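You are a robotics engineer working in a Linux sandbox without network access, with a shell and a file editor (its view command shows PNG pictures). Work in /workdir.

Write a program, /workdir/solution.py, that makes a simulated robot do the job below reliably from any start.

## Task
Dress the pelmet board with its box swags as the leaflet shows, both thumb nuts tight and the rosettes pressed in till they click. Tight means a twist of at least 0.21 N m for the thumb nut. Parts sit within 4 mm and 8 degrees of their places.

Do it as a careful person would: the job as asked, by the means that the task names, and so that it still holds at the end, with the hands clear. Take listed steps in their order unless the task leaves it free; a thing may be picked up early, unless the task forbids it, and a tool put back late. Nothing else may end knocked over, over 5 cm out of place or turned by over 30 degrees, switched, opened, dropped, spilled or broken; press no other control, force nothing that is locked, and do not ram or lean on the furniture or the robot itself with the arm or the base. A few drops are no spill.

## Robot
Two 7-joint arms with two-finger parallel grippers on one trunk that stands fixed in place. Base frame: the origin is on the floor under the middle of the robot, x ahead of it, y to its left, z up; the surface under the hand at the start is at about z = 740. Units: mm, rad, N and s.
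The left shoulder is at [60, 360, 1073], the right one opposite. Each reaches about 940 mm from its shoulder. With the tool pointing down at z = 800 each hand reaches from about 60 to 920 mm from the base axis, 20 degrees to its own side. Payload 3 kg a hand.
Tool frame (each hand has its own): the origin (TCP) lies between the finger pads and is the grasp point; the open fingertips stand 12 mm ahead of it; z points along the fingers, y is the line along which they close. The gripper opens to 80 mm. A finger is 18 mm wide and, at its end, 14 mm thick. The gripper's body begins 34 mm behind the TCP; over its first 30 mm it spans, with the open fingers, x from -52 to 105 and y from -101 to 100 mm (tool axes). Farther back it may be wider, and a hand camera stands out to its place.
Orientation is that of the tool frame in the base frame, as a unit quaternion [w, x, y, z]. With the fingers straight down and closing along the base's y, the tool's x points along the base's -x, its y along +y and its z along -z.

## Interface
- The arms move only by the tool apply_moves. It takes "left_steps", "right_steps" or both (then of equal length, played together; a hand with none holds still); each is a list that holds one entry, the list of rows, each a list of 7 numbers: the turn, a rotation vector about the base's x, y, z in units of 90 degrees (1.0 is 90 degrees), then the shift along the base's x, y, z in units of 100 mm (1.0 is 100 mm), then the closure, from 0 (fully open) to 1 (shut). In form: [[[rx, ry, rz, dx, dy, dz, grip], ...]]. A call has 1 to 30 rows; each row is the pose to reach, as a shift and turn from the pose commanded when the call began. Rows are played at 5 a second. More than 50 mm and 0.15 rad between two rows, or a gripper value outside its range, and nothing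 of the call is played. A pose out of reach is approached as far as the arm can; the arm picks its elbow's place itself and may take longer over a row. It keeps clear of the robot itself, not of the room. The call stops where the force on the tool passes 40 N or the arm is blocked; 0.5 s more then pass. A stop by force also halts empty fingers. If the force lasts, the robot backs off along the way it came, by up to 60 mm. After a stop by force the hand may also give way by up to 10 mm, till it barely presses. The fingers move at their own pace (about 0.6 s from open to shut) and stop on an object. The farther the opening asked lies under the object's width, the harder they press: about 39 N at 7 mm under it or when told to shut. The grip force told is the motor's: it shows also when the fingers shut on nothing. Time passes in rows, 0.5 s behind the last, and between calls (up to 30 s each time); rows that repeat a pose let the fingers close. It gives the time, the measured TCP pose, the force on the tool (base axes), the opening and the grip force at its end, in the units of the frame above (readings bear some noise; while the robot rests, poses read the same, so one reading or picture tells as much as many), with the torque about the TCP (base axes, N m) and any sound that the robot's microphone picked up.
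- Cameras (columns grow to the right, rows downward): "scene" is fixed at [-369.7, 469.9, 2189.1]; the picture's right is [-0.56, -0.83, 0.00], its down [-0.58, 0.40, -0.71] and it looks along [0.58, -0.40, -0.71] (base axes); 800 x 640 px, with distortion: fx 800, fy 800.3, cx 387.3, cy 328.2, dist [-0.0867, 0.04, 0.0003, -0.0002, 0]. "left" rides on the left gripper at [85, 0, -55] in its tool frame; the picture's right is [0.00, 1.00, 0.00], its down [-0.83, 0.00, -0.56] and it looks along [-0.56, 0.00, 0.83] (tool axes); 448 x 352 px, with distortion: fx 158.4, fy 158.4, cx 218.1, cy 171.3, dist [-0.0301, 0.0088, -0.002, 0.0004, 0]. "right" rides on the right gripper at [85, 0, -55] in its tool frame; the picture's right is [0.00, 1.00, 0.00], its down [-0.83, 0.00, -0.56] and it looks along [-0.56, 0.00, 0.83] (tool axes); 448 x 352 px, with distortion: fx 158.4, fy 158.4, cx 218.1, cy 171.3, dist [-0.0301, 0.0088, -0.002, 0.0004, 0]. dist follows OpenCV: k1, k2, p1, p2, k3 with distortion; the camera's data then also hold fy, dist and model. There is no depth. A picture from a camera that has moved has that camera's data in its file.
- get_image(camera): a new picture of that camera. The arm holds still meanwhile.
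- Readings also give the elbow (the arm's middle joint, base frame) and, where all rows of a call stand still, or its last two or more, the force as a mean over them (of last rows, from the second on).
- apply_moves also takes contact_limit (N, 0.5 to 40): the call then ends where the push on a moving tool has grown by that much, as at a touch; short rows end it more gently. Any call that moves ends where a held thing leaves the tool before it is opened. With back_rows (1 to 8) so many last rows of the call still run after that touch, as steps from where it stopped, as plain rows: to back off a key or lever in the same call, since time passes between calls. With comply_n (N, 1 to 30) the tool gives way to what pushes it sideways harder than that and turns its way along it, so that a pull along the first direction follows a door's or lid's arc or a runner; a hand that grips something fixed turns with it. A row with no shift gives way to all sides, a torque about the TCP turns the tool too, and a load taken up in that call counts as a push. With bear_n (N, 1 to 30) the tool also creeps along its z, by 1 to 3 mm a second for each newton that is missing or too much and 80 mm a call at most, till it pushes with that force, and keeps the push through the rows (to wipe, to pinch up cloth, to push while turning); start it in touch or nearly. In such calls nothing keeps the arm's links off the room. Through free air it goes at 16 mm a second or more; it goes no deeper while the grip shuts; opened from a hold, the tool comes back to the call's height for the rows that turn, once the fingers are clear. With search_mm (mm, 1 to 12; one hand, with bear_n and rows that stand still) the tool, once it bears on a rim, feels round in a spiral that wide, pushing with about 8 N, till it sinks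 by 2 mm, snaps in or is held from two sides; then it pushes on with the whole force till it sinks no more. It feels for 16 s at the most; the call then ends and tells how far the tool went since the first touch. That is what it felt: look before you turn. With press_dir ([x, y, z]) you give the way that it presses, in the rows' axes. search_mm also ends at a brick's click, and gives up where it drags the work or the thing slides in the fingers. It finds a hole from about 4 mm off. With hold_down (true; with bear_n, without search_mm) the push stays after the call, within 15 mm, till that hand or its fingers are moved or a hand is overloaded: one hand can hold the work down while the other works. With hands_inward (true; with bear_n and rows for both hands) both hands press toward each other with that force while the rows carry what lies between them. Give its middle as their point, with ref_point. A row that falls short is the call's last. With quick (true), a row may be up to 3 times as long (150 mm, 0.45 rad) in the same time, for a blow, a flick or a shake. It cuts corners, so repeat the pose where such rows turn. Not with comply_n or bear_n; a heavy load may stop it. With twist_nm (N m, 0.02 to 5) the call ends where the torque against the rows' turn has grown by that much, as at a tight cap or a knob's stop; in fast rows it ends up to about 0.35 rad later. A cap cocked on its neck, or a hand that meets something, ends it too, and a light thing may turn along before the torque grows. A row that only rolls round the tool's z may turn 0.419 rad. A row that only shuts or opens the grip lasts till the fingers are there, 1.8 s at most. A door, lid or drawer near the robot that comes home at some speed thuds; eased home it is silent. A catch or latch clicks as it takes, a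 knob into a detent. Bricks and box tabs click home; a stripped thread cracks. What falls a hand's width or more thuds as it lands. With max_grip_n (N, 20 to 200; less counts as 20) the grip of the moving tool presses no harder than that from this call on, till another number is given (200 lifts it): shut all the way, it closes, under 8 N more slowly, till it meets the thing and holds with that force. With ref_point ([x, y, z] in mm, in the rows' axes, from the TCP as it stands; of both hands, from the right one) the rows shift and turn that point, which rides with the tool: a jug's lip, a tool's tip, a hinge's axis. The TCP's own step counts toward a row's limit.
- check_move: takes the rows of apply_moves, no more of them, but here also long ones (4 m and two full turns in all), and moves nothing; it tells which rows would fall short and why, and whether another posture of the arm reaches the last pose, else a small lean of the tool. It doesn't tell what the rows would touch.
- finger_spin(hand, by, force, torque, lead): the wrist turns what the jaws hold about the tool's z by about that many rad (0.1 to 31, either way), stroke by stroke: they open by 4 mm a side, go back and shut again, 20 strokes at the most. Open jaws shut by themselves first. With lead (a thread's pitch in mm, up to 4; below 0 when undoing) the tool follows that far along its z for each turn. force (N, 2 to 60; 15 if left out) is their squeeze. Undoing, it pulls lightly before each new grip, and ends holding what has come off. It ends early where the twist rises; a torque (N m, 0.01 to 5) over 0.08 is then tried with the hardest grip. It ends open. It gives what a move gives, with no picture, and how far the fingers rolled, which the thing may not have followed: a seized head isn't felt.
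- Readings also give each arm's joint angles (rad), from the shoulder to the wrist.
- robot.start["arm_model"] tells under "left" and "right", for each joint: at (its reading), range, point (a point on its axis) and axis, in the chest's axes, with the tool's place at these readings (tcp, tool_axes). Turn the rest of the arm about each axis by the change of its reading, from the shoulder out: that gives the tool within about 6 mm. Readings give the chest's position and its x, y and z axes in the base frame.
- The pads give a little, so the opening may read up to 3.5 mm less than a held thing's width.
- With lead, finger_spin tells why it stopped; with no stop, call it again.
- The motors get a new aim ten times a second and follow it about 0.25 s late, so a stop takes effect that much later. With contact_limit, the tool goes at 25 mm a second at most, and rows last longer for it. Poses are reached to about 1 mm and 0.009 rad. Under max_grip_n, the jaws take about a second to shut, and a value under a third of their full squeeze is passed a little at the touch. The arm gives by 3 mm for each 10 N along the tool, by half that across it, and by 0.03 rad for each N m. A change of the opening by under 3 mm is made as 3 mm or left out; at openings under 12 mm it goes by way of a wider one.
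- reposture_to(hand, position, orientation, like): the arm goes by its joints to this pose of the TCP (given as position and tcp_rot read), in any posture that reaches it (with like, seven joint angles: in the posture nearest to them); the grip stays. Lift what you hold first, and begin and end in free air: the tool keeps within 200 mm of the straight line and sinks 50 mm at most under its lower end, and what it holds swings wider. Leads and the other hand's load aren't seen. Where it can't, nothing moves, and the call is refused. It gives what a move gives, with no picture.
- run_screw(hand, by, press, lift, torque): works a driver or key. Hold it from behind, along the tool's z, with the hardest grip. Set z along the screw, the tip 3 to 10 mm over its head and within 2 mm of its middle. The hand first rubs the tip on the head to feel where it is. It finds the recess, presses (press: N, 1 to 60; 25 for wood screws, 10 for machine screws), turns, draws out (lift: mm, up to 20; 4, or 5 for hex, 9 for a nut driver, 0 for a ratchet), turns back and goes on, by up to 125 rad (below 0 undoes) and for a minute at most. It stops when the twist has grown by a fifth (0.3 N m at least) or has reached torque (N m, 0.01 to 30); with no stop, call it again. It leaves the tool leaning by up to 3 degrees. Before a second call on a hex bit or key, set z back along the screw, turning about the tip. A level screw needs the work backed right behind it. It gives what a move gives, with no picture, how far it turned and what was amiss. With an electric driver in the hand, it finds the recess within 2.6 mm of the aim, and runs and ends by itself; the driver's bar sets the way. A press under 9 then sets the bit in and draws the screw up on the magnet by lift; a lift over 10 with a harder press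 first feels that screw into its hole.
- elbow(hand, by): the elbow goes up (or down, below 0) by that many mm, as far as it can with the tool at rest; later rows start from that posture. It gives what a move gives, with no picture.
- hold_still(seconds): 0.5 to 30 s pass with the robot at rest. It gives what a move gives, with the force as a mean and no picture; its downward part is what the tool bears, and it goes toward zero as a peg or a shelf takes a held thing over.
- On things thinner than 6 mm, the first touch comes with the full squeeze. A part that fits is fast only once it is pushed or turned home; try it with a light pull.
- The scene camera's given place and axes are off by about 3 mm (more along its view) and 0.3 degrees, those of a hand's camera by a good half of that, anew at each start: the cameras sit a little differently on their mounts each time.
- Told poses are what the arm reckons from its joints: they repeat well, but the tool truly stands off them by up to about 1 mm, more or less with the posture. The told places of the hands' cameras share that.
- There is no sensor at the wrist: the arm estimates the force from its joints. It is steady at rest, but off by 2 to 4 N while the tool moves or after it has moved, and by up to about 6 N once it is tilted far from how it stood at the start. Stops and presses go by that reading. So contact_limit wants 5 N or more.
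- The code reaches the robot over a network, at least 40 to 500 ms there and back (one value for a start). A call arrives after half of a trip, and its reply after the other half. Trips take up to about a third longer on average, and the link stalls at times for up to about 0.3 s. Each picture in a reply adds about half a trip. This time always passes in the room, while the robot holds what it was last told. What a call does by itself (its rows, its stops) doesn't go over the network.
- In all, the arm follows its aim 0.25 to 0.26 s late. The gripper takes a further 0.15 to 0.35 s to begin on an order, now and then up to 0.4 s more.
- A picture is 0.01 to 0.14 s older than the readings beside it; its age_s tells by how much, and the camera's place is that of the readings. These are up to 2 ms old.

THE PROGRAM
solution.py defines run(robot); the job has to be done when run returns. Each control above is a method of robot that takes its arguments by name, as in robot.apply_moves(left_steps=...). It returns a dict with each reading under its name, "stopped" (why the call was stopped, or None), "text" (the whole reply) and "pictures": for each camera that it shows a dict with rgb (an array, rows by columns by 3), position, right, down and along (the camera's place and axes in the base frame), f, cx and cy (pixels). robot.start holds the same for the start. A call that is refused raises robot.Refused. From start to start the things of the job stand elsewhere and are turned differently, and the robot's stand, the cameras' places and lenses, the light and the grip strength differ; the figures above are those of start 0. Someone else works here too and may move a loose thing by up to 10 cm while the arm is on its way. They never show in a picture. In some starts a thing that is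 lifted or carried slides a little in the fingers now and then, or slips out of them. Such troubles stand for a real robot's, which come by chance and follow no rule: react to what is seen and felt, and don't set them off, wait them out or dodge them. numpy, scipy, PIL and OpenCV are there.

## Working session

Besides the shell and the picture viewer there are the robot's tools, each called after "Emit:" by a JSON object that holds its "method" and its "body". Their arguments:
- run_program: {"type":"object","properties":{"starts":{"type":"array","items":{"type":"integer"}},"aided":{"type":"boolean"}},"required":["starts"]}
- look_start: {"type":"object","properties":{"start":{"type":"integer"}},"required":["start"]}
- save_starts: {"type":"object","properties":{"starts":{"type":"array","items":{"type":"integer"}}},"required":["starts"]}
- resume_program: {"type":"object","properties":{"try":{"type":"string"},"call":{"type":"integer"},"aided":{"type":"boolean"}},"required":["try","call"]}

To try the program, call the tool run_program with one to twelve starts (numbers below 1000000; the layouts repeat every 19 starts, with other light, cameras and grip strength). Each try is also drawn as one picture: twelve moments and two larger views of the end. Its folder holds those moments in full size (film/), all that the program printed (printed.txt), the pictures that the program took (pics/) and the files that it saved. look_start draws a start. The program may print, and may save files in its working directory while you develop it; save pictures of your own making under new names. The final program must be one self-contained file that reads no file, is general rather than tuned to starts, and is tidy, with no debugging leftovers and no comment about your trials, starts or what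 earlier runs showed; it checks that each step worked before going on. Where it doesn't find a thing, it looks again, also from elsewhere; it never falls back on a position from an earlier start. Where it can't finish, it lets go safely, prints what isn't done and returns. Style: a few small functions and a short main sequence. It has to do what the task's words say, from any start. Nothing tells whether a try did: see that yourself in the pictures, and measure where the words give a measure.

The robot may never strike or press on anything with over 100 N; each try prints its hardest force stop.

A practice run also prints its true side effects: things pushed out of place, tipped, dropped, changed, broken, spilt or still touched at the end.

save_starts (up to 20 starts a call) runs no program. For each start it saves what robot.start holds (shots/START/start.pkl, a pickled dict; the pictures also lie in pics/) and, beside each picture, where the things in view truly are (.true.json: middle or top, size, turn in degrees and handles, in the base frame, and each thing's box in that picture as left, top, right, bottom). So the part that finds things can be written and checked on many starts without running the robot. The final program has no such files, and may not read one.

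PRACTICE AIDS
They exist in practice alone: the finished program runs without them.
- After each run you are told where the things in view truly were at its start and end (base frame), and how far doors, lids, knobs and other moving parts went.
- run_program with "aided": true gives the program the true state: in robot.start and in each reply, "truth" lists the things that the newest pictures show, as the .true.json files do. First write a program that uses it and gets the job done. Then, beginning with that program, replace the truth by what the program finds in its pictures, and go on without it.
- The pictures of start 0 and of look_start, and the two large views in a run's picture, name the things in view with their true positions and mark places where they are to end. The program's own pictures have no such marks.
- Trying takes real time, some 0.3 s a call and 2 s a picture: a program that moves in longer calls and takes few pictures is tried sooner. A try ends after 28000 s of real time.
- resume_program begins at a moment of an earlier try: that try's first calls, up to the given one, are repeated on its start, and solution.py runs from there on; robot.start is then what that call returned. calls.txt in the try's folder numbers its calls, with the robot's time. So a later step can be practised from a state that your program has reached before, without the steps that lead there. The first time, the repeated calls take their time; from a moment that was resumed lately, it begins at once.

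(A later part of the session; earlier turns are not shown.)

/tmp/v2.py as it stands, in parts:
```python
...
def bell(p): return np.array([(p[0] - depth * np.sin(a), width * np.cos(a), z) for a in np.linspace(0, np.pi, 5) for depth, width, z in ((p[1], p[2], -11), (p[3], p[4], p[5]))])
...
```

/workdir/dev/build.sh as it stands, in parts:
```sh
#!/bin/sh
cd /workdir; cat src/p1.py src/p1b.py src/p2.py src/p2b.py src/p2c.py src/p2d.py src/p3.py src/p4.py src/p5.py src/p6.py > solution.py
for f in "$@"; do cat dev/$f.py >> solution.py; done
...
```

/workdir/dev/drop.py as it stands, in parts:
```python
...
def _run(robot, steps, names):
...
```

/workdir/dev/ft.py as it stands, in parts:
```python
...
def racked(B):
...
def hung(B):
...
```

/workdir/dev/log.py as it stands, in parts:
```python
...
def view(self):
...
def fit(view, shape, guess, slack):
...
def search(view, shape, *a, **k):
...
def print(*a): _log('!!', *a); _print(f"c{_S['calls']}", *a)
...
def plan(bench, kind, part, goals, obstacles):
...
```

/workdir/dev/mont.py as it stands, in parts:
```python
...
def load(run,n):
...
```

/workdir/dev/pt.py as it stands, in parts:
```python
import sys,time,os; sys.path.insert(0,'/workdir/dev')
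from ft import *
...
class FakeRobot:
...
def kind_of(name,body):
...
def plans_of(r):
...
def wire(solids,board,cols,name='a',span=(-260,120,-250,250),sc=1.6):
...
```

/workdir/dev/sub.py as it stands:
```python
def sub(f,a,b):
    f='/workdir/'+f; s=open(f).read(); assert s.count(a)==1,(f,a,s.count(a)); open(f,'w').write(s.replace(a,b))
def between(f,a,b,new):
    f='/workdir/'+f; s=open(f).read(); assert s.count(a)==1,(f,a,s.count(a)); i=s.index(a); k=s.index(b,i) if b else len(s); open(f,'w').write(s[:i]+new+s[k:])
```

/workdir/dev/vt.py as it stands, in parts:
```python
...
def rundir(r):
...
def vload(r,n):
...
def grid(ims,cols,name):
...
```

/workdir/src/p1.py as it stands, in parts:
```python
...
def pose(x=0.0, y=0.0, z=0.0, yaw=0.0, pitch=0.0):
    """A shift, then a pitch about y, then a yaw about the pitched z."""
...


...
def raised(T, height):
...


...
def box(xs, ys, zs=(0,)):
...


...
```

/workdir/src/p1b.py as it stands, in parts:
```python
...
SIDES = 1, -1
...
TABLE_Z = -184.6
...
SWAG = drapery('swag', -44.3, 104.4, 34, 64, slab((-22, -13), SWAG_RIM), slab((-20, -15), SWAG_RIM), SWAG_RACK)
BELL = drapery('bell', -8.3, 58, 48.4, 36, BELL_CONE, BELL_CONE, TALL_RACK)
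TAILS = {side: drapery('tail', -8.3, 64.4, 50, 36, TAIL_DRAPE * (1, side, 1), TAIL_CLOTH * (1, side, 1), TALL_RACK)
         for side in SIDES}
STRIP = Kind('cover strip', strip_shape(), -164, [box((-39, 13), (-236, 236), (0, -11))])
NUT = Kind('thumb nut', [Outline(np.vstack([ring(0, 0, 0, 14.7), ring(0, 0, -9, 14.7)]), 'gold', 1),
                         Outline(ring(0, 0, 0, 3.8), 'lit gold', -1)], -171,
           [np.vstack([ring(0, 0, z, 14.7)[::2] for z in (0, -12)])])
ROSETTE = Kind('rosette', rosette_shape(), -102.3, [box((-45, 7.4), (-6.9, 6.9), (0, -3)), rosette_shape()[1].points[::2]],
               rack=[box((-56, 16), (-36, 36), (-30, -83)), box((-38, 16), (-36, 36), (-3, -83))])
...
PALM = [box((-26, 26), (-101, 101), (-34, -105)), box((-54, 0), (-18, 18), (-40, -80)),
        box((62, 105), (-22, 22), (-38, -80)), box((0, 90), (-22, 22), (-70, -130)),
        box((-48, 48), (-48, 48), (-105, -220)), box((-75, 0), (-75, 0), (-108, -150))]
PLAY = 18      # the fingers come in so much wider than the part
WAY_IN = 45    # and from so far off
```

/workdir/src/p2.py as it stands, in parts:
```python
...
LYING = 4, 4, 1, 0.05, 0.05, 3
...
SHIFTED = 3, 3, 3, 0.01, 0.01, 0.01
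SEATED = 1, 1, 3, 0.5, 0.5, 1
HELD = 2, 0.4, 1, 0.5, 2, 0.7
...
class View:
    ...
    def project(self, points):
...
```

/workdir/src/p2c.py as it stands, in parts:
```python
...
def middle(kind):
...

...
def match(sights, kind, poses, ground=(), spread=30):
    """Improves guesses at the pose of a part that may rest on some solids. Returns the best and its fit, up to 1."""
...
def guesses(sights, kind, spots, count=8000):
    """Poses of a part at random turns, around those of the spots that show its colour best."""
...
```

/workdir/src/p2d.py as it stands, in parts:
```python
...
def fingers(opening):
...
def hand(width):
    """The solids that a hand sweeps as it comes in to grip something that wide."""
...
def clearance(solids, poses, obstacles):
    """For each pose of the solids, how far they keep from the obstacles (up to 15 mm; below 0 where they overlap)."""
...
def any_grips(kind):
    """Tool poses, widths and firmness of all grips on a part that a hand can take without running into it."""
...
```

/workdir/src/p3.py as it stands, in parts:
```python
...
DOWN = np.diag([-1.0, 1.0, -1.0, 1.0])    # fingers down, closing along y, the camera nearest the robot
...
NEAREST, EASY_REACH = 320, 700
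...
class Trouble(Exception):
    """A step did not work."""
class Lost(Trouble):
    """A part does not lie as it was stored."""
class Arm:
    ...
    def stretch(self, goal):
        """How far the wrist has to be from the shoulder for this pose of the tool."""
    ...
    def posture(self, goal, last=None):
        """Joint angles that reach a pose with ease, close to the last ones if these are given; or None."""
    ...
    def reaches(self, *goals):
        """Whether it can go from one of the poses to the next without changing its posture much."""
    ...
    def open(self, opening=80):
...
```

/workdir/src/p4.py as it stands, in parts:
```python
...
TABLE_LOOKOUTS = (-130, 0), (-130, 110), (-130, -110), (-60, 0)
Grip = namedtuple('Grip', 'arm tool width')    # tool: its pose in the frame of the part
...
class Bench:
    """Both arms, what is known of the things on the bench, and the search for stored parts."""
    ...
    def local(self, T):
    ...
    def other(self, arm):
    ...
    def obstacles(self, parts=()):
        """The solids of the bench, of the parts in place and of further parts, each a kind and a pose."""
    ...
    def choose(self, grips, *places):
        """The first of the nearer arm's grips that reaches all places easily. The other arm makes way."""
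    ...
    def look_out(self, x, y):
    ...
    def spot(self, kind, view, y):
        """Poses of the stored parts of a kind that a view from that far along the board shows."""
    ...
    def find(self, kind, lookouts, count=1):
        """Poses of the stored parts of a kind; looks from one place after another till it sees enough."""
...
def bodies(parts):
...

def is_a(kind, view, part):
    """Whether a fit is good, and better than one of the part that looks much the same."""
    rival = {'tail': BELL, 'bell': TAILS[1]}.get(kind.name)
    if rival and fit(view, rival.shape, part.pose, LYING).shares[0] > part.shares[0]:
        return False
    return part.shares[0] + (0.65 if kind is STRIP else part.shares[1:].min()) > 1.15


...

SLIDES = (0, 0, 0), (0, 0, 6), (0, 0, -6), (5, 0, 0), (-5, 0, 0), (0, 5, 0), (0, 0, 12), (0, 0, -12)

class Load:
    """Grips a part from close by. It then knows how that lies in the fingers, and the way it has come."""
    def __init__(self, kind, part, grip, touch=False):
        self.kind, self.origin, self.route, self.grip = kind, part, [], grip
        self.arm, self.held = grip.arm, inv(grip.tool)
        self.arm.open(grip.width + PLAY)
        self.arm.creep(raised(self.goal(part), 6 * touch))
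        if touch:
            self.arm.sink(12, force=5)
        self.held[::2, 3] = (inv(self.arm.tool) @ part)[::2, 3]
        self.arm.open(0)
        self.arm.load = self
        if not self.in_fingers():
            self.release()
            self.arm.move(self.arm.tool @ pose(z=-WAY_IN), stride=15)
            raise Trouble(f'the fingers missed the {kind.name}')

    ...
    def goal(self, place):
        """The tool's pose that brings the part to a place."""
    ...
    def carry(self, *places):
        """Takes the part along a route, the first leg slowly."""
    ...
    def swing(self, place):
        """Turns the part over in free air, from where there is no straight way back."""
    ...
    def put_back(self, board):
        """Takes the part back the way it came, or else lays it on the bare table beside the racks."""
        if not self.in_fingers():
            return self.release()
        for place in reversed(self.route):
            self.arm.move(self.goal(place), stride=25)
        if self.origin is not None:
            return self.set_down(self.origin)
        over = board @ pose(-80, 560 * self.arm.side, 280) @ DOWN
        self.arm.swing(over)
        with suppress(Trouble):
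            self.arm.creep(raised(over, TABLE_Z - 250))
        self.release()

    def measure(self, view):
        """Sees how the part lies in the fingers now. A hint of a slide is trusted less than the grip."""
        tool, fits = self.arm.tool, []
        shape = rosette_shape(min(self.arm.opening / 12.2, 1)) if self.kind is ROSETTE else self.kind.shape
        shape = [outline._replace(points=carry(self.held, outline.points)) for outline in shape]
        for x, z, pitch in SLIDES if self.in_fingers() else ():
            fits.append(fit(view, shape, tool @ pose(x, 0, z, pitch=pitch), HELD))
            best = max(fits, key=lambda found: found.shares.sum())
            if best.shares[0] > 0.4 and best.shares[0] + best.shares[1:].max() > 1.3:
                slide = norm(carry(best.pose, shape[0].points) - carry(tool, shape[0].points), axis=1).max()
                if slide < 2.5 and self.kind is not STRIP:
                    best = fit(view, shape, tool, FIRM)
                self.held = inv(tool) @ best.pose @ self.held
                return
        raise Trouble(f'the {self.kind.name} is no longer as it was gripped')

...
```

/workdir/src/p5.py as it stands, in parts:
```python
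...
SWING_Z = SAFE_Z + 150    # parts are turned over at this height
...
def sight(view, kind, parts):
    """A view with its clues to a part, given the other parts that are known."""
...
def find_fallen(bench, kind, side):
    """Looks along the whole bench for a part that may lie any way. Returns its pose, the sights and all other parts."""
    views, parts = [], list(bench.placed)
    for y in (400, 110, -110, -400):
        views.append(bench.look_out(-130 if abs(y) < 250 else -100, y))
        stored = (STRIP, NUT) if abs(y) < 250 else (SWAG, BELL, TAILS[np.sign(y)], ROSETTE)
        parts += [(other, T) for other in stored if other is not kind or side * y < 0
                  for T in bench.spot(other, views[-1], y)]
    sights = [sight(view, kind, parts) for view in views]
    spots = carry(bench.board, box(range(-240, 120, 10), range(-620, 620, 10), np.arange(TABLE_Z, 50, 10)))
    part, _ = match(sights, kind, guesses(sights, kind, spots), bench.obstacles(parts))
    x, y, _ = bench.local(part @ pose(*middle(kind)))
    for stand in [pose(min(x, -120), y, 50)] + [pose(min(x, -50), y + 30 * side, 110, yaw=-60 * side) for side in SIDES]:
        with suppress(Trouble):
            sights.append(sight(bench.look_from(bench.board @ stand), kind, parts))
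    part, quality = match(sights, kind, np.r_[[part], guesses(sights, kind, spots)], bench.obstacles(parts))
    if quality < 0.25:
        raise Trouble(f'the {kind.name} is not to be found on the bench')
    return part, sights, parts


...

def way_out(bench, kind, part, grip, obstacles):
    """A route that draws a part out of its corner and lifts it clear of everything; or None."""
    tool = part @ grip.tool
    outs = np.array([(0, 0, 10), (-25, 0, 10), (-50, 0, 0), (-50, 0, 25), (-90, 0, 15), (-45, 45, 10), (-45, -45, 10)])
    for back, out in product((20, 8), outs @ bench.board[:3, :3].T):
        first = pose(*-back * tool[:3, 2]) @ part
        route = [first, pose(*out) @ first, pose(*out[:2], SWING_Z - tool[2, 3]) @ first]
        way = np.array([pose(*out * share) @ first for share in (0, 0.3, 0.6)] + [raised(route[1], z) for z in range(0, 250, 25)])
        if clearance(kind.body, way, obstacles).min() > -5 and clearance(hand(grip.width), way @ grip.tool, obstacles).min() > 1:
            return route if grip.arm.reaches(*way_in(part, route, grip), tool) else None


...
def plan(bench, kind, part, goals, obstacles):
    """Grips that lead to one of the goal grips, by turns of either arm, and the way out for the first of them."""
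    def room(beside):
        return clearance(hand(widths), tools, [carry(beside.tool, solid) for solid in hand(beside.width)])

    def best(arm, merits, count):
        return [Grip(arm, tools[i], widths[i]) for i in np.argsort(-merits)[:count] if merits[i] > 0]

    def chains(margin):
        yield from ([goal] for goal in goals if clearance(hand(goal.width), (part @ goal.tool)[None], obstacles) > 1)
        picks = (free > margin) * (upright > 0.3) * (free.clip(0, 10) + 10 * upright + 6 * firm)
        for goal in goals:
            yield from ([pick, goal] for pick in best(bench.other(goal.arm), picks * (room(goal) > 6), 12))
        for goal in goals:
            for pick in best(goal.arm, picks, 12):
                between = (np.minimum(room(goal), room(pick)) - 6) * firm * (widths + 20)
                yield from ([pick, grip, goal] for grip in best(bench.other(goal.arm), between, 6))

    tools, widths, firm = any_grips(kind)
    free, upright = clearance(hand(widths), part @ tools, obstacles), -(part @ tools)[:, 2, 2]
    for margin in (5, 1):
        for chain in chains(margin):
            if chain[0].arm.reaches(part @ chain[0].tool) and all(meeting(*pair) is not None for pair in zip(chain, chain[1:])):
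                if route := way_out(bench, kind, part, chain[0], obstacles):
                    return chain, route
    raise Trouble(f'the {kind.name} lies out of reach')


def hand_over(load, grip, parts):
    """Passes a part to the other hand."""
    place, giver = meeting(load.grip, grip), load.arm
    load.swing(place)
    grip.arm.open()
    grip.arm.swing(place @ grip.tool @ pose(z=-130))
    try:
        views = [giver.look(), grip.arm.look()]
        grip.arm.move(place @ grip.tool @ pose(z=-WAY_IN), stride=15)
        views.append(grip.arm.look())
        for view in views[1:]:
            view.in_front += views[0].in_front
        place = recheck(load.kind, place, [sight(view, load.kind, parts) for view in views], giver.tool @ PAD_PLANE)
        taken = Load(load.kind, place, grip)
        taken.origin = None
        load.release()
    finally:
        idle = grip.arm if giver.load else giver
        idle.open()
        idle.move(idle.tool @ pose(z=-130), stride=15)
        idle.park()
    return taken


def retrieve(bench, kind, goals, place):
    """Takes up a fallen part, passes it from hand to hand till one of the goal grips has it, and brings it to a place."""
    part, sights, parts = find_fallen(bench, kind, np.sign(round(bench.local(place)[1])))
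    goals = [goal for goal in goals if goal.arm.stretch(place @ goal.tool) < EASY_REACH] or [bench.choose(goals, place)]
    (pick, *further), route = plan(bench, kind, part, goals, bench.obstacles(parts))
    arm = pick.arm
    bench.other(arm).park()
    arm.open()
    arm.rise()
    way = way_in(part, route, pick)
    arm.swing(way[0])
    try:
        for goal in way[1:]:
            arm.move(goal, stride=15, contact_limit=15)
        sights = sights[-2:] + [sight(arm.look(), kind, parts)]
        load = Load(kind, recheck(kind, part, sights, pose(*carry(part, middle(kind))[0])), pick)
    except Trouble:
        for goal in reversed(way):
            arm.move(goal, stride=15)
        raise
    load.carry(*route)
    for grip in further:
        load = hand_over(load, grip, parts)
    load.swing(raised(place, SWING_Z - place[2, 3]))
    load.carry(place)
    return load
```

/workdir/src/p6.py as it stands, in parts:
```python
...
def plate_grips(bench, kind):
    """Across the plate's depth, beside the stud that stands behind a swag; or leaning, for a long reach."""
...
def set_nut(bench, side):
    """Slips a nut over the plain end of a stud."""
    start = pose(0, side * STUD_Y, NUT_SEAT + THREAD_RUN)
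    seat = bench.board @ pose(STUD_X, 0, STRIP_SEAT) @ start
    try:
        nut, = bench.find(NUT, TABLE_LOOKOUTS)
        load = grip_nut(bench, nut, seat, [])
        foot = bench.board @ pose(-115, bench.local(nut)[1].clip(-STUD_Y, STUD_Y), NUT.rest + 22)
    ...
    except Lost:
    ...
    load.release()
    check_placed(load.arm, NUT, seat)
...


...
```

```bash
cd /workdir && awk '/DROP tail/{f=1} f' runs/051_start2/log.txt | cut -c1-130 | sed -E 's/ +/ /g' | head -16; python3 - <<'EOF'
import pickle,numpy as np
M=[m for m in pickle.load(open('/workdir/runs/051_start2/matches.pkl','rb')) if m[0][-1]==60][0]
print([(n,T[:3,3].round().tolist()) for n,b,T in M[7]])
EOF
```

```text
 DROP tail near [-33. 311. 15.] call 235
 c236 t493 l open/apply_ [-46.59 311.61 19.77 0.24 0.36 -90.72] F [0.1, 0.1, -0.9] o 0.0 
!! the held thing left the tool; 5 more tries
 c237 t495 l open/apply_ [-46.59 311.61 19.77 0.24 0.36 -90.72] F [0.0, 0.3, -0.9] o 59.0 
 c238 t496 l open/apply_ [-46.59 311.61 19.77 0.24 0.36 -90.72] F [0.0, 0.1, -0.7] o 80.0 
 TRUTH pleated tail [724. 161. 831. -90. 7.] tool [ 676.4 250.15 1075.52]
 c241 v51 search [-11.4 311.2 0. ] [0.5 1. 1. ] | [-117.6 259.1 -0.3] [0.5 0. 0. ] | [-138.7 259.4 1.2] [0.5 0. 0. ]
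 c243 v52 search [-12. 310.4 0.2] [0.7 1. 1. ] | [-10.8 290.1 -39.8] [0.2 0.2 0.3] | [-170.3 251.1 -0.2] [0.3 0.3 0. ]
 c246 v53 home_in at [-10.04 311.48 -8.74 0. -0. -0.34] moved [ 1.96 1.04 -0.47 0. -0. -0.51] [0.53 1. 1. ]
 c249 v54 search [ 15.2 308.8 2.2] [0.1 0.4 0.8] | [ 17.6 284.6 0.7] [0.2 1. 0. ] | [-147.5 249.2 -0.6] [0.6 0.4 0. ]
 c249 v54 search [-12.4 311.1 -0.2] [0.8 1. 1. ] | [-135.1 262.1 -0.5] [0.5 0. 0. ] | [-37.3 334.5 39. ] [0.2 0.2 0. ]
 c249 v54 search [-160.2 458.3 -1.1] [0. 0.5 0. ] | [-155.3 282. 0.5] [0. 0.5 0. ] | [-159. 357.9 0.5] [0. 0. 0.
 c251 t522 r open/apply_ [-337.55 -409.7 257.79 -0.03 0.23 -0.19] F [-1.1, 1.6, 0.5] o 80.0 
 c253 v55 search [-125.7 -19.7 -0.3] [1. 1. 0.7 0.4 0.4] | [-125.5 17.9 -0.3] [0.8 0. 0. 0.1 0. ] | [-126. -59.8 -
 c253 v55 search [-195.3 -145.2 0. ] [1. 1.] | [-196. 103.6 -0. ] [1. 1.] | [-23.1 332.1 0. ] [0.4 0.4]
 c255 v56 search [-126.3 -19.8 -0.3] [1. 0.6 1. 0.3 0.4] | [-126.1 18.2 -0.3] [0.8 0. 0. 0.1 0. ] | [-126.5 -59.6 -
[('swag', [736.0, -35.0, 936.0]), ('swag', [737.0, -264.0, 936.0]), ('bell', [737.0, -151.0, 936.0]), ('bell', [724.0, 161.0, 917.0]), ('cover strip', [611.0, -170.0, 760.0]), ('thumb nut', [542.0, -295.0, 754.0]), ('thumb nut', [541.0, -47.0, 754.0]), ('cover strip', [611.0, -170.0, 761.0]), ('thumb nut', [542.0, -295.0, 754.0]), ('thumb nut', [540.0, -46.0, 754.0]), ('tail', [745.0, -459.0, 917.0]), ('rosette', [784.0, -626.0, 823.0]), ('rosette', [784.0, -553.0, 823.0])]
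```

```bash
cd /workdir && cat > /tmp/e1.py <<'EOF'
import sys; sys.path.insert(0,'/workdir/dev')
from sub import *
between('src/p4.py',"def is_a(","    return part.shares[0] + (0.65",'''def is_a(kind, view, part):
    """Whether a fit is good. From above, a tail looks much like the bell."""
    if kind is BELL and fit(view, TAILS[1].shape, part.pose, LYING).shares[0] > part.shares[0]:
        return False
''')
between('src/p5.py',"    views, parts = [], list(bench.placed)","    sights = [sight(view, kind, parts) for view in views]",'''    views, parts = [], list(bench.placed)
    taken = [kind.name] + [other.name for other, _ in parts]
    for y in (400, 110, -110, -400):
        views.append(bench.look_out(-130 if abs(y) < 250 else -100, y))
        stored = (STRIP, NUT) if abs(y) < 250 else (SWAG, BELL, TAILS[np.sign(y)], ROSETTE)
        parts += [(other, T) for other in stored if other.name not in taken or side * y < -250
                  for T in bench.spot(other, views[-1], y)]
''')
sub('src/p5.py',"if quality < 0.25:","if quality < 0.3:")
EOF
python3 /tmp/e1.py; cat > dev/t9.py <<'EOF'
from pt import *
import re,glob
def redo(r,last):
    M=[m for m in pickle.load(open(rundir(r)+'/matches.pkl','rb')) if m[0][-1]==last][0]
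    ns,name,body,_,T,T0,cl,parts,fronts=M; kind=kind_of(name,body); V=[vload(r,n) for n in ns]; B=V[0].d['board']
    parts=[(kind_of(n,b),P) for n,b,P in parts]
    b=Bench(FakeRobot(START)); b.board=B; b.racks=[carry(P,s) for k,P in racked(B).values() for s in k.rack]
    spots = carry(B, box(range(-240, 120, 10), range(-620, 620, 10), np.arange(TABLE_Z, 50, 10)))
    S=[sight(v,kind,parts) for v in V]; t=time.time(); T,q=match(S,kind,guesses(S,kind,spots),b.obstacles(parts))
    tr=[l for l in open(rundir(r)+'/log.txt') if f'{last}] q' in l][0]
    print(r,last,name,'q %.2f %s tilt %.0f %.0fs'%(q,carry(inv(B)@T,middle(kind))[0].round(0),np.degrees(np.arccos(T[2,2])),time.time()-t),re.search(r'TRUE.*? vs',tr).group(0),flush=True)
START=plans_of('047_start1')[0][0].arms[0].robot.start
for a in sys.argv[1:]:
    r,l=a.split(':'); redo(r,int(l))
EOF
cd dev; (OMP_NUM_THREADS=1 python3 t9.py 051_start0:59 051_start0:62 051_start0:73 051_start0:80 051_start11:36 051_start11:50 051_start11:53 051_start7:88 & OMP_NUM_THREADS=1 python3 t9.py 051_start10:71 051_start10:54 051_start9:60 051_start7:72 048_start2:74 048_start2:88 048_start2:91 048_start7:85; wait) 2>&1 | sed -E 's/ +/ /g; s/\. / /g'
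```

```text
051_start0 59 tail q 0.66 [ -42 -293 -148.] tilt 93 6s TRUE [ -39 -290 -149.] tilt 90 vs
051_start10 71 tail q 0.24 [ -42 -102 55.] tilt 91 7s TRUE [ -4 -310 -93.] tilt 0 vs
051_start10 54 tail q 0.72 [ -80 99 -152.] tilt 91 7s TRUE [ -77 98 -153.] tilt 90 vs
051_start0 62 tail q 0.20 [ 1 -106 46.] tilt 100 11s TRUE [ -39 -290 -149.] tilt 90 vs
051_start9 60 tail q 0.77 [ -42 127 -151.] tilt 91 10s TRUE [ -40 128 -152.] tilt 90 vs
051_start0 73 tail q 0.17 [ -15 -119 54.] tilt 117 10s TRUE [ -39 -290 -149.] tilt 90 vs
051_start0 80 tail q 0.07 [ -98 -222 -144.] tilt 76 6s TRUE [ -39 -290 -149.] tilt 90 vs
051_start7 72 bell q 0.62 [-198 -613 -155.] tilt 87 10s TRUE [-200 -611 -156.] tilt 90 vs
048_start2 74 tail q 0.48 [-114 540 -176.] tilt 77 5s TRUE [-111 540 -177.] tilt 77 vs
051_start11 36 bell q 0.29 [-11 170 55.] tilt 136 6s TRUE [ -70 -30 -162.] tilt 92 vs
048_start2 88 tail q 0.52 [-165 535 -172.] tilt 74 6s TRUE [-159 539 -179.] tilt 76 vs
051_start11 50 bell q 0.30 [ -9 170 53.] tilt 135 7s TRUE [ -70 -30 -162.] tilt 92 vs
048_start2 91 tail q 0.61 [-160 540 -180.] tilt 76 10s TRUE [-159 539 -179.] tilt 76 vs
051_start11 53 bell q 0.45 [ -70 -33 -160.] tilt 88 11s TRUE [ -70 -30 -162.] tilt 92 vs
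048_start7 85 tail q 0.19 [ -2 102 46.] tilt 97 8s TRUE [ -5 -309 -92.] tilt 0 vs
051_start7 88 tail q 0.14 [-24 151 71.] tilt 130 8s TRUE [ -5 -309 -92.] tilt 0 vs
```

```bash
cd /workdir && cat > /tmp/e1.py <<'EOF'
import sys; sys.path.insert(0,'/workdir/dev')
from sub import *
between('src/p2c.py',"def guesses(",None,'''def guesses(sights, kind, spots, count=8000):
    """Poses of a part, half of them flat on a side, with one of its solids on a spot that shows its colour well."""
    random = np.random.default_rng()
    votes = sum(map_coordinates(cv2.dilate(clue[0], np.ones((3, 3))), view.project(spots).T[::-1], order=0) for view, clue in sights)
    spots = spots[np.argsort(-votes)[np.geomspace(8, 300, count).astype(int) - 8]]
    ups = random.normal(size=(count, 3))
    ups[::2] = -random.choice(ConvexHull(np.vstack(kind.body)).equations[:, :3], count // 2)
    aheads = np.cross(ups, random.normal(size=(count, 3)))
    axes = np.stack([aheads, np.cross(ups, aheads), ups], 1)
    poses = np.tile(np.eye(4), (count, 1, 1))
    poses[:, :3, :3] = axes / norm(axes, axis=2, keepdims=True)
    centres = random.choice([solid.mean(0) for solid in kind.body], count)
    poses[:, :3, 3] = spots - carry(poses, centres[:, None])[:, 0]
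    return poses
''')
EOF
python3 /tmp/e1.py; cd dev; (OMP_NUM_THREADS=1 python3 t9.py 051_start0:59 051_start0:62 051_start0:73 051_start0:80 051_start11:36 051_start11:50 051_start11:53 & OMP_NUM_THREADS=1 python3 t9.py 051_start10:54 051_start9:60 051_start7:72 048_start2:74 048_start2:88 048_start2:91 051_start11:39; wait) 2>&1 | sed -E 's/ +/ /g; s/\. / /g'
```

```text
051_start10 54 tail q 0.73 [ -80 99 -152.] tilt 92 7s TRUE [ -77 98 -153.] tilt 90 vs
051_start0 59 tail q 0.64 [ -42 -291 -142.] tilt 96 7s TRUE [ -39 -290 -149.] tilt 90 vs
051_start9 60 tail q 0.78 [ -42 127 -151.] tilt 92 11s TRUE [ -40 128 -152.] tilt 90 vs
051_start0 62 tail q 0.66 [ -42 -291 -149.] tilt 92 11s TRUE [ -39 -290 -149.] tilt 90 vs
051_start7 72 bell q 0.61 [-199 -613 -157.] tilt 90 10s TRUE [-200 -611 -156.] tilt 90 vs
051_start0 73 tail q 0.65 [ -43 -292 -147.] tilt 93 11s TRUE [ -39 -290 -149.] tilt 90 vs
048_start2 74 tail q 0.50 [-116 537 -172.] tilt 76 6s TRUE [-111 540 -177.] tilt 77 vs
051_start0 80 tail q 0.65 [ -42 -292 -145.] tilt 95 7s TRUE [ -39 -290 -149.] tilt 90 vs
048_start2 88 tail q 0.49 [-164 536 -175.] tilt 74 6s TRUE [-159 539 -179.] tilt 76 vs
051_start11 36 bell q 0.51 [ -72 -36 -161.] tilt 89 7s TRUE [ -70 -30 -162.] tilt 92 vs
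048_start2 91 tail q 0.61 [-160 539 -180.] tilt 76 10s TRUE [-159 539 -179.] tilt 76 vs
051_start11 50 bell q 0.51 [ -72 -35 -161.] tilt 90 7s TRUE [ -70 -30 -162.] tilt 92 vs
051_start11 39 bell q 0.45 [ -71 -34 -161.] tilt 89 11s TRUE [ -70 -30 -162.] tilt 92 vs
051_start11 53 bell q 0.45 [ -71 -34 -161.] tilt 89 11s TRUE [ -70 -30 -162.] tilt 92 vs
```

```bash
cd /workdir/dev && cat > t10.py <<'EOF'
from pt import *
import glob
def cases():
    D,B,start=pickle.load(open('set1.pkl','rb'))
    R=racked(B); H=hung(B); out=[]
    for r,name,L,S in D:
        b=Bench(FakeRobot(start)); b.board=B; kind=R[name][0]; part=B@L
        parts=[H['swagL'],H['swagR'],(STRIP,B@S)]+{'bell':[R['tailL'],R['tailR']],'tailL':[H['bell'],R['tailR']],'tailR':[H['bell'],H['tailL']]}[name]
        b.racks=[carry(T,s) for k,T in R.values() for s in k.rack]
        place=H[name][1]@pose(-42,0,26); goals=[g for g in plate_grips(b,kind) if g.arm.stretch(place@g.tool)<EASY_REACH]
        out.append((r,b,kind,part,goals,b.obstacles(parts)))
    for d in sorted(glob.glob('/workdir/runs/04[678]_start*')+glob.glob('/workdir/runs/05[1-9]_start*')):
        r=d.split('/')[-1]; seen=[]
        if os.path.exists(d+'/plans.pkl'):
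          try: P=plans_of(r)
          except Exception as e: continue
          for b,kind,part,goals,obst in P:
            c=carry(inv(b.board)@part,middle(kind))[0]
            if c[2]>0 or abs(c[1])>480 or any(norm(c-s)<15 for s in seen): continue
            seen.append(c); out.append((r,b,kind,part,goals,obst))
    return out
if __name__=='__main__':
  C=cases(); only=[int(a) for a in sys.argv[1:]]; n=collections=0
  for i,(r,b,kind,part,goals,obst) in enumerate(C):
    if only and i not in only: continue
    t=time.time(); L=inv(b.board)@part
    try:
        chain,route=plan(b,kind,part,goals,obst)[:2]
        s=str([(g.arm.name[0], round(g.width)) for g in chain])
    except Trouble as e: s='NONE'
    if s=='NONE' or only: print(i,r,kind.name,carry(L,middle(kind))[0].round(0),'up',L[2,:3].round(1),'z',L[:2,2].round(1),'x',L[:2,0].round(1),s,'%.0fs'%(time.time()-t),flush=True)
  print(len(C),'cases',sum(c[2] is BELL for c in C),'bells')
EOF
python3 t10.py 2>&1 | sed -E 's/ +/ /g; s/\. / /g'
```

```text
2 040_start0 tail [ -32 -226 -155.] up [ 0.1 -1 0.1] z [-0.3 1 ] x [1 0.2] NONE 1s
6 040_start2 tail [ -46 -227 -154.] up [ 0.1 -1 0.1] z [-0.1 1 ] x [1 0.1] NONE 1s
9 040_start5 tail [ -57 -234 -155.] up [ 0.1 -1 0.2] z [0.1 1 ] x [ 1 -0.1] NONE 2s
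12 040_start13 tail [ -23 -238 -163.] up [-0.3 -0.9 0.2] z [0.1 1 ] x [ 1 -0.] NONE 1s
16 046_start1 tail [-54 88 -94.] up [ 0.2 -0.4 -0.9] z [ 0 -0.4] x [-0.8 -0.5] NONE 2s
18 047_start0 tail [-144 -272 -155.] up [1 0.1 0.1] z [-0.3 1 ] x [-0 -0.2] NONE 14s
22 047_start1 tail [ -56 177 -177.] up [-1 0 0.3] z [-0.1 -1 ] x [-0 -0.3] NONE 1s
24 047_start2 tail [-170 -11 -108.] up [-0.5 -0.7 -0.5] z [ 0.3 -0.8] x [-0.9 -0 ] NONE 78s
26 047_start2 tail [-168 -6 -125.] up [-0.5 -0.8 -0.3] z [ 0.3 -0.9] x [-0.9 -0.1] NONE 49s
37 048_start3 bell [ -69 339 -126.] up [-0.3 0.1 0.9] z [ 0.3 -0.1] x [1 0.] NONE 1s
40 048_start6 bell [ -33 244 -177.] up [-0.9 0 0.3] z [ 0.9 -0.2] x [ 0.3 -0.1] NONE 1s
49 051_start5 bell [ -97 263 -177.] up [-0.9 -0 0.3] z [0.9 0.2] x [0.3 0.1] NONE 1s
52 051_start8 tail [ -20 154 -144.] up [-0.2 1 -0.1] z [-0.6 -0.8] x [ 0.8 -0.6] NONE 1s
54 051_start9 tail [ -42 127 -150.] up [ 0 1 -0.] z [-0 -1.] x [ 1 -0.] NONE 1s
55 cases 29 bells
```

```bash
cd /workdir/dev && cat > /tmp/v4.py <<'EOF'
import sys; sys.path.insert(0,'/workdir/dev')
from t10 import *
C=cases(); ims=[]
for i in (18,22,49,40):
    r,b,kind,part,goals,obst=C[i]
    tools,widths,firm=any_grips(kind); free=clearance(hand(widths),part@tools,obst); up=-(part@tools)[:,2,2]
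    print(i,len(tools),(free>1).sum(),((free>1)&(up>0.3)).sum(),free.max().round(1),[(g.arm.name,g.width) for g in goals])
    order=np.argsort(-(free.clip(-9,10)+10*up+6*firm))
    for k in order[:4]: print('  ',tools[k][:3,3].round(),tools[k][:3,2].round(1),widths[k].round(),free[k].round(1),up[k].round(2),[a.reaches(part@tools[k]) for a in b.arms],[way_out(b,kind,part,Grip(a,tools[k],widths[k]),obst) is not None for a in b.arms], [clearance(hand(widths[k]),tools[k][None],[carry(g.tool,s) for s in hand(g.width)]).round() for g in goals])
    k=order[0]; c=b.local(part)[1]
    ims+=wire([obst,[carry(part,s) for s in kind.body],[carry(part@tools[k],s) for s in fingers(widths[k]+18)+PALM]],b.board,[(150,150,150),(200,0,0),(0,0,255)],span=(-260,100,c-220,c+220),sc=.85)[:1]
grid(ims,4,'a')
EOF
python3 /tmp/v4.py 2>&1 | sed -E 's/ +/ /g; s/\. / /g; s/array//g'
```

```text
18 1069 181 174 15.0 [('right', np.float64(50.0))]
 [ 3 -0 -6.] [-1 0 -0.3] 64.0 15.0 0.99 [True, False] [False, False] [([-20.])]
 [ 3 -0 -6.] [-1 0 -0.3] 64.0 15.0 0.99 [True, False] [False, False] [([-20.])]
 [ 3 26 -5.] [-1 -0 0.] 12.0 11.7 0.99 [True, False] [False, False] [([-26.])]
 [ 3 -26 -5.] [-1 0 0.] 12.0 15.0 0.99 [True, False] [False, False] [([-26.])]
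22 1069 0 0 -10.2 [('right', np.float64(50.0)), ('left', np.float64(50.0))]
 [-14 -0 -6.] [ 1 0 -0.3] 64.0 -15.1 1.0 [True, True] [False, False] [([-35.]), ([-35.])]
 [-29 -0 -72.] [ 1 0 -0.3] 62.0 -53.8 1.0 [True, True] [False, False] [([0.]), ([0.])]
 [-30 -0 -6.] [ 1 0 -0.3] 64.0 -15.0 1.0 [True, True] [False, False] [([-20.]), ([-20.])]
 [-14 -0 -6.] [ 1 0 -0.3] 64.0 -15.1 1.0 [True, True] [False, False] [([-35.]), ([-35.])]
49 828 0 0 -7.8 [('right', np.float64(48.400000000000006)), ('right', np.float64(58.0)), ('left', np.float64(58.0))]
 [-32 0 -61.] [ 1 0 -0.3] 48.0 -17.2 1.0 [True, True] [False, False] [([-7.]), ([13.]), ([13.])]
 [-32 0 -61.] [ 1 0 -0.3] 48.0 -17.2 1.0 [True, True] [False, False] [([-31.]), ([-15.]), ([-15.])]
 [-32 0 -47.] [ 1 0 -0.3] 44.0 -15.9 1.0 [True, True] [False, False] [([-31.]), ([-21.]), ([-21.])]
 [-32 0 -47.] [ 1 0 -0.3] 44.0 -15.9 1.0 [True, True] [False, False] [([-13.]), ([-1.]), ([-1.])]
40 828 0 0 0.3 [('right', np.float64(48.400000000000006)), ('right', np.float64(58.0)), ('left', np.float64(58.0))]
 [-32 0 -75.] [1 0 0.] 52.0 0.3 0.94 [True, True] [True, True] [([15.]), ([15.]), ([15.])]
 [-32 0 -90.] [1 0 0.] 56.0 -2.4 0.94 [True, True] [False, False] [([15.]), ([15.]), ([15.])]
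 [ -32 0 -104.] [ 1 0 -0.3] 60.0 -5.8 1.0 [True, True] [False, False] [([15.]), ([15.]), ([15.])]
 [-32 0 -47.] [ 1 0 -0.3] 44.0 -12.9 1.0 [True, True] [False, False] [([-31.]), ([-21.]), ([-21.])]
```

View /workdir/view/a.png

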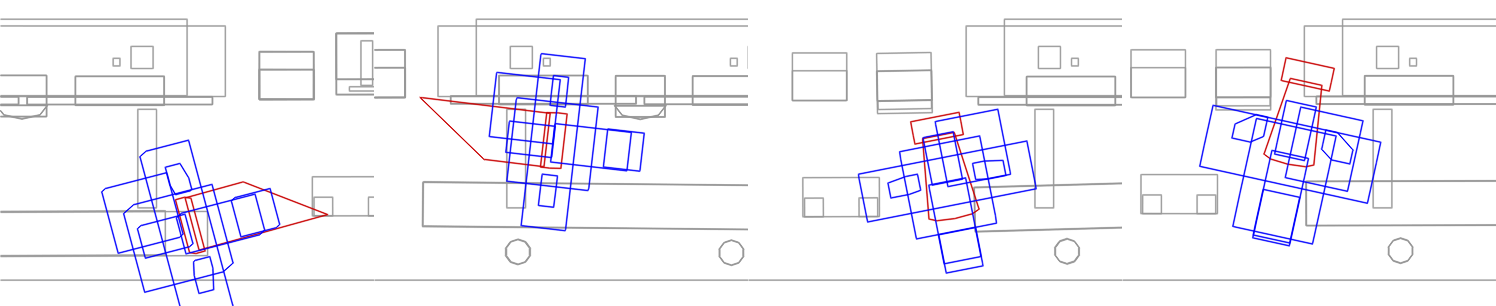

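```bash
cd /workdir && cat > /tmp/e1.py <<'EOF'
import sys; sys.path.insert(0,'/workdir/dev')
from sub import *
sub('src/p5.py',"    raise Trouble(f'the {kind.name} lies out of reach')\n",'''

def plan_rake(bench, kind, part, obstacles, count=6000):
    """An arm and a way for its shut fingertips that push a part to where there is more room for a grip."""
    def room_after(stroke):
        moved = pose(*stroke) @ part
        return (clearance(hand(widths), moved @ grips, obstacles).max() + random.uniform(0, 3)
                + min(clearance(kind.body, raised(moved, 3)[None], obstacles)[0], 0) / 3
                - max(-130 - bench.local(moved @ pose(*middle(kind)))[0], 0))

    random, (grips, widths, _) = np.random.default_rng(), any_grips(kind)
    body = bodies([(kind, part)])
    corners = carry(inv(bench.board), np.vstack(body))
    tips = random.uniform(corners.min(0) - (20, 20, 0), corners.max(0) + (20, 20, 0), (count, 3))
    tools = np.array([bench.board @ pose(*tip, yaw=random.uniform(-60, 60)) @ pose(pitch=random.uniform(-50, 0)) for tip in tips])
    tools = tools @ pose(z=12) @ DOWN
    tools = tools[clearance(hand(-PLAY), tools, obstacles + body) > 2]
    strokes = [50 * (bench.board @ pose(yaw=yaw))[:3, 0] for yaw in range(60, 301, 30)]
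    for stroke in sorted(strokes, key=room_after, reverse=True):
        free = np.min([clearance(hand(-PLAY), pose(*stroke * share) @ tools, obstacles) for share in (0.3, 0.6, 1)], 0)
        caught = -np.min([clearance(fingers(0), pose(*stroke * share) @ raised(tools, 3), body) for share in (0.2, 0.4)], 0)
        askew = abs(np.cross(tools[:, :3, 3] - carry(part, middle(kind)), stroke)[:, 2]) / 50
        merits = (free > 2) * (caught > 3) * (30 + caught.clip(0, 8) + free.clip(0, 5) - askew / 8)
        for tool, arm in product([tools[i] for i in np.argsort(-merits)[:10] if merits[i] > 0], bench.arms):
            first, last = [T @ pose(z=-WAY_IN) for T in (tool, pose(*stroke) @ tool)]
            over = [raised(T, SWING_Z - T[2, 3]) for T in (pose(*-40 * bench.board[:3, 0]) @ first, last)]
            way = [over[0], raised(over[0], first[2, 3] + 10 - SWING_Z), first, tool, pose(*stroke) @ tool, last, over[1]]
            if (clearance(hand(-PLAY), np.vstack([np.linspace(*leg, 12) for leg in (way[:2], way[-2:])]), obstacles).min() > 1
                    and arm.reaches(*way)):
                return arm, way
    raise Trouble(f'the {kind.name} lies out of reach')
''')
EOF
python3 /tmp/e1.py; cd dev; cat > /tmp/v5.py <<'EOF'
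import sys; sys.path.insert(0,'/workdir/dev')
from t10 import *
C=cases(); ims=[];ims2=[]
for i in (2,6,9,12,22,37,40,49,52,54):
    r,b,kind,part,goals,obst=C[i]; t=time.time()
    try: arm,way=plan_rake(b,kind,part,obst)
    except Trouble: print(i,'NONE',round(time.time()-t)); continue
    print(i,arm.name,b.local(way[3]).round(),(inv(b.board)@way[3])[:3,2].round(1),(b.local(way[4])-b.local(way[3])).round(),round(time.time()-t))
    c=b.local(part)[1]
    w=wire([obst,[carry(part,s) for s in kind.body],[carry(way[3],s) for s in fingers(0)+PALM[:2]],[carry(way[4],s) for s in fingers(0)]],b.board,[(150,150,150),(200,0,0),(0,0,255),(0,170,0)],span=(-200,60,c-150,c+150),sc=.9)
    ims.append(np.vstack([w[0][:,:234],w[1][140:,:234]]) if 0 else np.vstack([w[0],np.pad(w[1][140:],((0,0),(0,w[0].shape[1]-w[1].shape[1]),(0,0)),constant_values=255)]))
grid(ims,5,'a')
EOF
python3 /tmp/v5.py 2>&1 | sed -E 's/ +/ /g; s/\. / /g; s/array//g'
```

```text
2 right [ -62 -118 -117.] [ 0.5 0.1 -0.9] [-25 -43 0.] 8
6 right [ -68 -118 -104.] [ 0.3 -0 -0.9] [ -0 -50 0.] 8
9 right [ -52 -263 -118.] [ 0.3 0.1 -1 ] [-25 43 0.] 7
12 NONE 7
22 left [ -91 153 -128.] [ 0.5 0.3 -0.8] [ 0 -50 0.] 10
37 NONE 9
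40 NONE 9
49 right [-139 298 -158.] [ 0.4 0.2 -0.9] [ 25 -43 -0.] 10
52 right [ -82 145 -141.] [ 0.4 -0.1 -0.9] [-25 -43 0.] 14
54 right [ -66 206 -140.] [ 0.4 -0.1 -0.9] [ 0 -50 0.] 12
```

View /workdir/view/a.png

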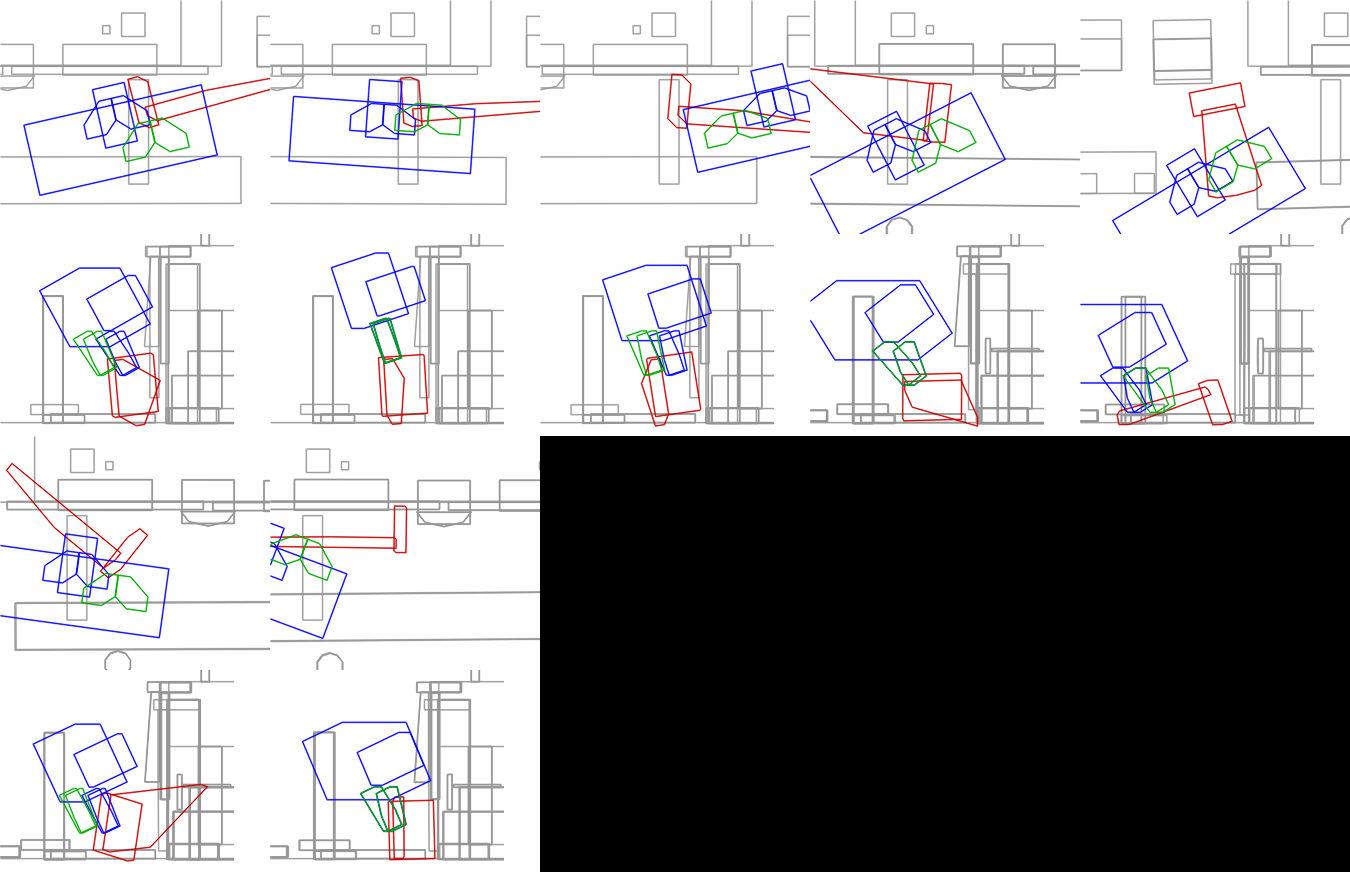

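```bash
cd /workdir/dev; cat > /tmp/v6.py <<'EOF'
import sys; sys.path.insert(0,'/workdir/dev')
from t10 import *
C=cases(); random=np.random.default_rng(0)
for i in (2,6,9,12,22,37,40,49,52,54):
    r,b,kind,part,goals,obst=C[i]; t=time.time(); count=60000
    body=bodies([(kind,part)]); corners=carry(inv(b.board),np.vstack(body))
    tips=random.uniform(corners.min(0)-(0,10,0),corners.max(0)+(20,10,-4),(count,3))
    ang=random.uniform((-60,-55,-30),(60,-10,30),(count,3))
    tools=np.tile(np.eye(4),(count,1,1)); tools[:,:3,:3]=Rotation.from_euler('ZYZ',ang,degrees=True).as_matrix(); tools[:,:3,3]=tips
    tools=b.board@tools@pose(z=12)@DOWN; stroke=-b.board[:3,0]
    k=clearance(fingers(0),tools,body)>1.5; tools,ang,tips=tools[k],ang[k],tips[k]
    c=-np.min([clearance(fingers(0),pose(*stroke*s)@raised(tools,5),body) for s in (8,16)],0); k=c>1; tools,ang,tips,c=tools[k],ang[k],tips[k],c[k]
    n=len(tools); f=clearance(fingers(0)+PALM,tools,obst+body); k=f>1; tools,ang,tips,c,f=tools[k],ang[k],tips[k],c[k],f[k]
    print(i,n,len(tools),round(time.time()-t))
    for j in np.argsort(-(f.clip(0,5)+c))[:3]: print('   ',tips[j].round(),ang[j].round(),c[j].round(),f[j].round(),[a.reaches(tools[j]) for a in b.arms],[a.reaches(pose(*stroke*40)@tools[j]) for a in b.arms])
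EOF
python3 /tmp/v6.py 2>&1 | sed -E 's/ +/ /g; s/\. / /g; s/array//g'
```

```text
2 1654 0 3
6 3643 11 2
 [ -39 -209 -123.] [ 8 -43 -5.] 4.0 4.0 [False, False] [False, False]
 [ -30 -256 -131.] [ 13 -41 -17.] 4.0 4.0 [True, False] [True, False]
 [ -25 -260 -133.] [ 14 -43 -0.] 6.0 1.0 [True, False] [True, False]
9 4614 36 3
 [ -61 -304 -151.] [-15 -13 9.] 12.0 1.0 [True, False] [True, False]
 [ -52 -227 -139.] [ 12 -24 -19.] 10.0 3.0 [True, False] [True, False]
 [ -56 -255 -143.] [ 14 -17 -23.] 11.0 2.0 [True, False] [True, False]
12 4038 0 2
22 957 0 2
37 3822 0 3
40 1741 0 3
49 1662 0 3
52 3435 0 3
54 5568 1 3
 [ -28 194 -124.] [ 0 -42 -3.] 5.0 1.0 [True, True] [True, True]
```

```bash
cd /workdir && cat > /tmp/e1.py <<'EOF'
import sys; sys.path.insert(0,'/workdir/dev')
from sub import *
between('src/p5.py',"\n\ndef plan_rake(","    raise Trouble(f'the {kind.name} lies out of reach')","")
sub('src/p5.py',"def way_out(bench, kind, part, grip, obstacles):","def way_out(bench, kind, part, grip, obstacles, margin):")
sub('src/p5.py',"way @ grip.tool, obstacles).min() > 1:","way @ grip.tool, obstacles).min() > margin:")
sub('src/p5.py',"(part @ goal.tool)[None], obstacles) > 1)","(part @ goal.tool)[None], obstacles) > margin)")
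sub('src/p5.py',"(free.clip(0, 10) + 10 * upright + 6 * firm)","(free.clip(None, 10) + 10 * upright + 6 * firm)")
sub('src/p5.py',"for margin in (5, 1):","for margin in (4, 1, -2):")
sub('src/p5.py',"chain[0], obstacles):\n","chain[0], obstacles, margin):\n")
sub('src/p5.py',"""        taken = Load(load.kind, place, grip)
""","""        close = fit(views[-1], load.kind.shape, place, SHAKY)
        if (place @ inv(grip.tool))[2, 2] and is_a(load.kind, views[-1], close):
            place = close.pose
        taken = Load(load.kind, place, grip)
""".replace("(place @ inv(grip.tool))[2, 2]","grip.tool[2, 2] < -0.8"))
sub('src/p2.py',"SEATED = ","SHAKY = 2, 2, 1, 2, 2, 4\nSEATED = ")
sub('src/p5.py',"""    goals = [goal for goal in goals if goal.arm.stretch(place @ goal.tool) < EASY_REACH] or [bench.choose(goals, place)]
""","""    over = place @ pose(-90, 0, SWING_Z - place[2, 3])
    goals = [goal for goal in goals if goal.arm.reaches(over @ goal.tool, place @ goal.tool)] or [bench.choose(goals, place)]
""")
sub('src/p5.py',"    load.swing(raised(place, SWING_Z - place[2, 3]))\n","    load.swing(over)\n")
sub('src/p4.py',"board @ pose(-80, 560 * self.arm.side, 280) @ DOWN","board @ pose(-100, 510 * self.arm.side, 280, yaw=90 * self.arm.side) @ pose(pitch=-35) @ DOWN")
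sub('src/p4.py',"raise Trouble(f'the fingers missed the {kind.name}')","raise Lost(f'the fingers missed the {kind.name}')")
sub('src/p4.py',"SLIDES = (0, 0, 0), (0, 0, 6), (0, 0, -6), (5, 0, 0), (-5, 0, 0), (0, 5, 0), (0, 0, 12), (0, 0, -12)",
"""SLIDES = [pose(), pose(z=5), pose(z=-5)] + [slide for side in SIDES for slide in (
    pose(pitch=6 * side), pose(5 * side), pose(pitch=12 * side), pose(yaw=6 * side))]""".replace("pose(), pose(z=5), pose(z=-5)","pose()").replace("pose(pitch=12 * side), ","pose(z=5 * side), pose(pitch=12 * side), "))
sub('src/p4.py',"for x, z, pitch in SLIDES if","for slide in SLIDES if")
sub('src/p4.py',"tool @ pose(x, 0, z, pitch=pitch), HELD","tool @ slide, HELD")
sub('src/p6.py',"        nut, = bench.find(NUT, TABLE_LOOKOUTS)\n","        loose = 2 - sum(kind is NUT for kind, _ in bench.placed)\n        nut = min(bench.find(NUT, TABLE_LOOKOUTS, loose), key=lambda T: bench.local(T)[0])\n")
EOF
python3 /tmp/e1.py; sed -n '/^def plan(/,/^def hand_over/p' src/p5.py | tail -14; cd dev; python3 - <<'EOF'
from t10 import *
b=cases()[0][1]
for arm in b.arms:
    over=b.board @ pose(-100, 510 * arm.side, 280, yaw=90 * arm.side) @ pose(pitch=-35) @ DOWN
    print(arm.name,(inv(b.board)@over)[:3,2],arm.posture(over),arm.reaches(*[raised(over,-z) for z in (0,150,300,440)]))
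EOF
cat > x26.py <<'EOF'

def run(robot): _run(robot, (0, 1, 7, 8, 10), ('thumb nut',))
EOF
cd ..; grep -n "STRIP_SEAT" src/p6.py | head -3
```

```text
                between = (np.minimum(room(goal), room(pick)) - 6) * firm * (widths + 20)
                yield from ([pick, grip, goal] for grip in best(bench.other(goal.arm), between, 6))

    tools, widths, firm = any_grips(kind)
    free, upright = clearance(hand(widths), part @ tools, obstacles), -(part @ tools)[:, 2, 2]
    for margin in (4, 1, -2):
        for chain in chains(margin):
            if chain[0].arm.reaches(part @ chain[0].tool) and all(meeting(*pair) is not None for pair in zip(chain, chain[1:])):
                if route := way_out(bench, kind, part, chain[0], obstacles, margin):
                    return chain, route
    raise Trouble(f'the {kind.name} lies out of reach')


def hand_over(load, grip, parts):
right [ 0.   -0.57 -0.82] [-0.09725638766312851, 0.1443976646153203, -0.2565373338468287, 1.6625483890877697, -0.5834816218701012, 1.1752292316877069, 1.407423856317839] True
left [ 0.    0.57 -0.82] [0.14985851313740753, 0.08285829783214324, 0.04939790880100042, 1.6822271627847334, -0.6012017147106823, 1.5251317830133797, 1.846027087481791] False
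123:    return bench.choose(grips, bench.board @ pose(STUD_X, 0, STRIP_SEAT))
139:    seat = bench.board @ pose(STUD_X, 0, STRIP_SEAT)
157:    strip = fit(view, strip_shape(stud=13.5), bench.board @ pose(STUD_X, 0, STRIP_SEAT), FIXED[:5] + (0.3,))
```

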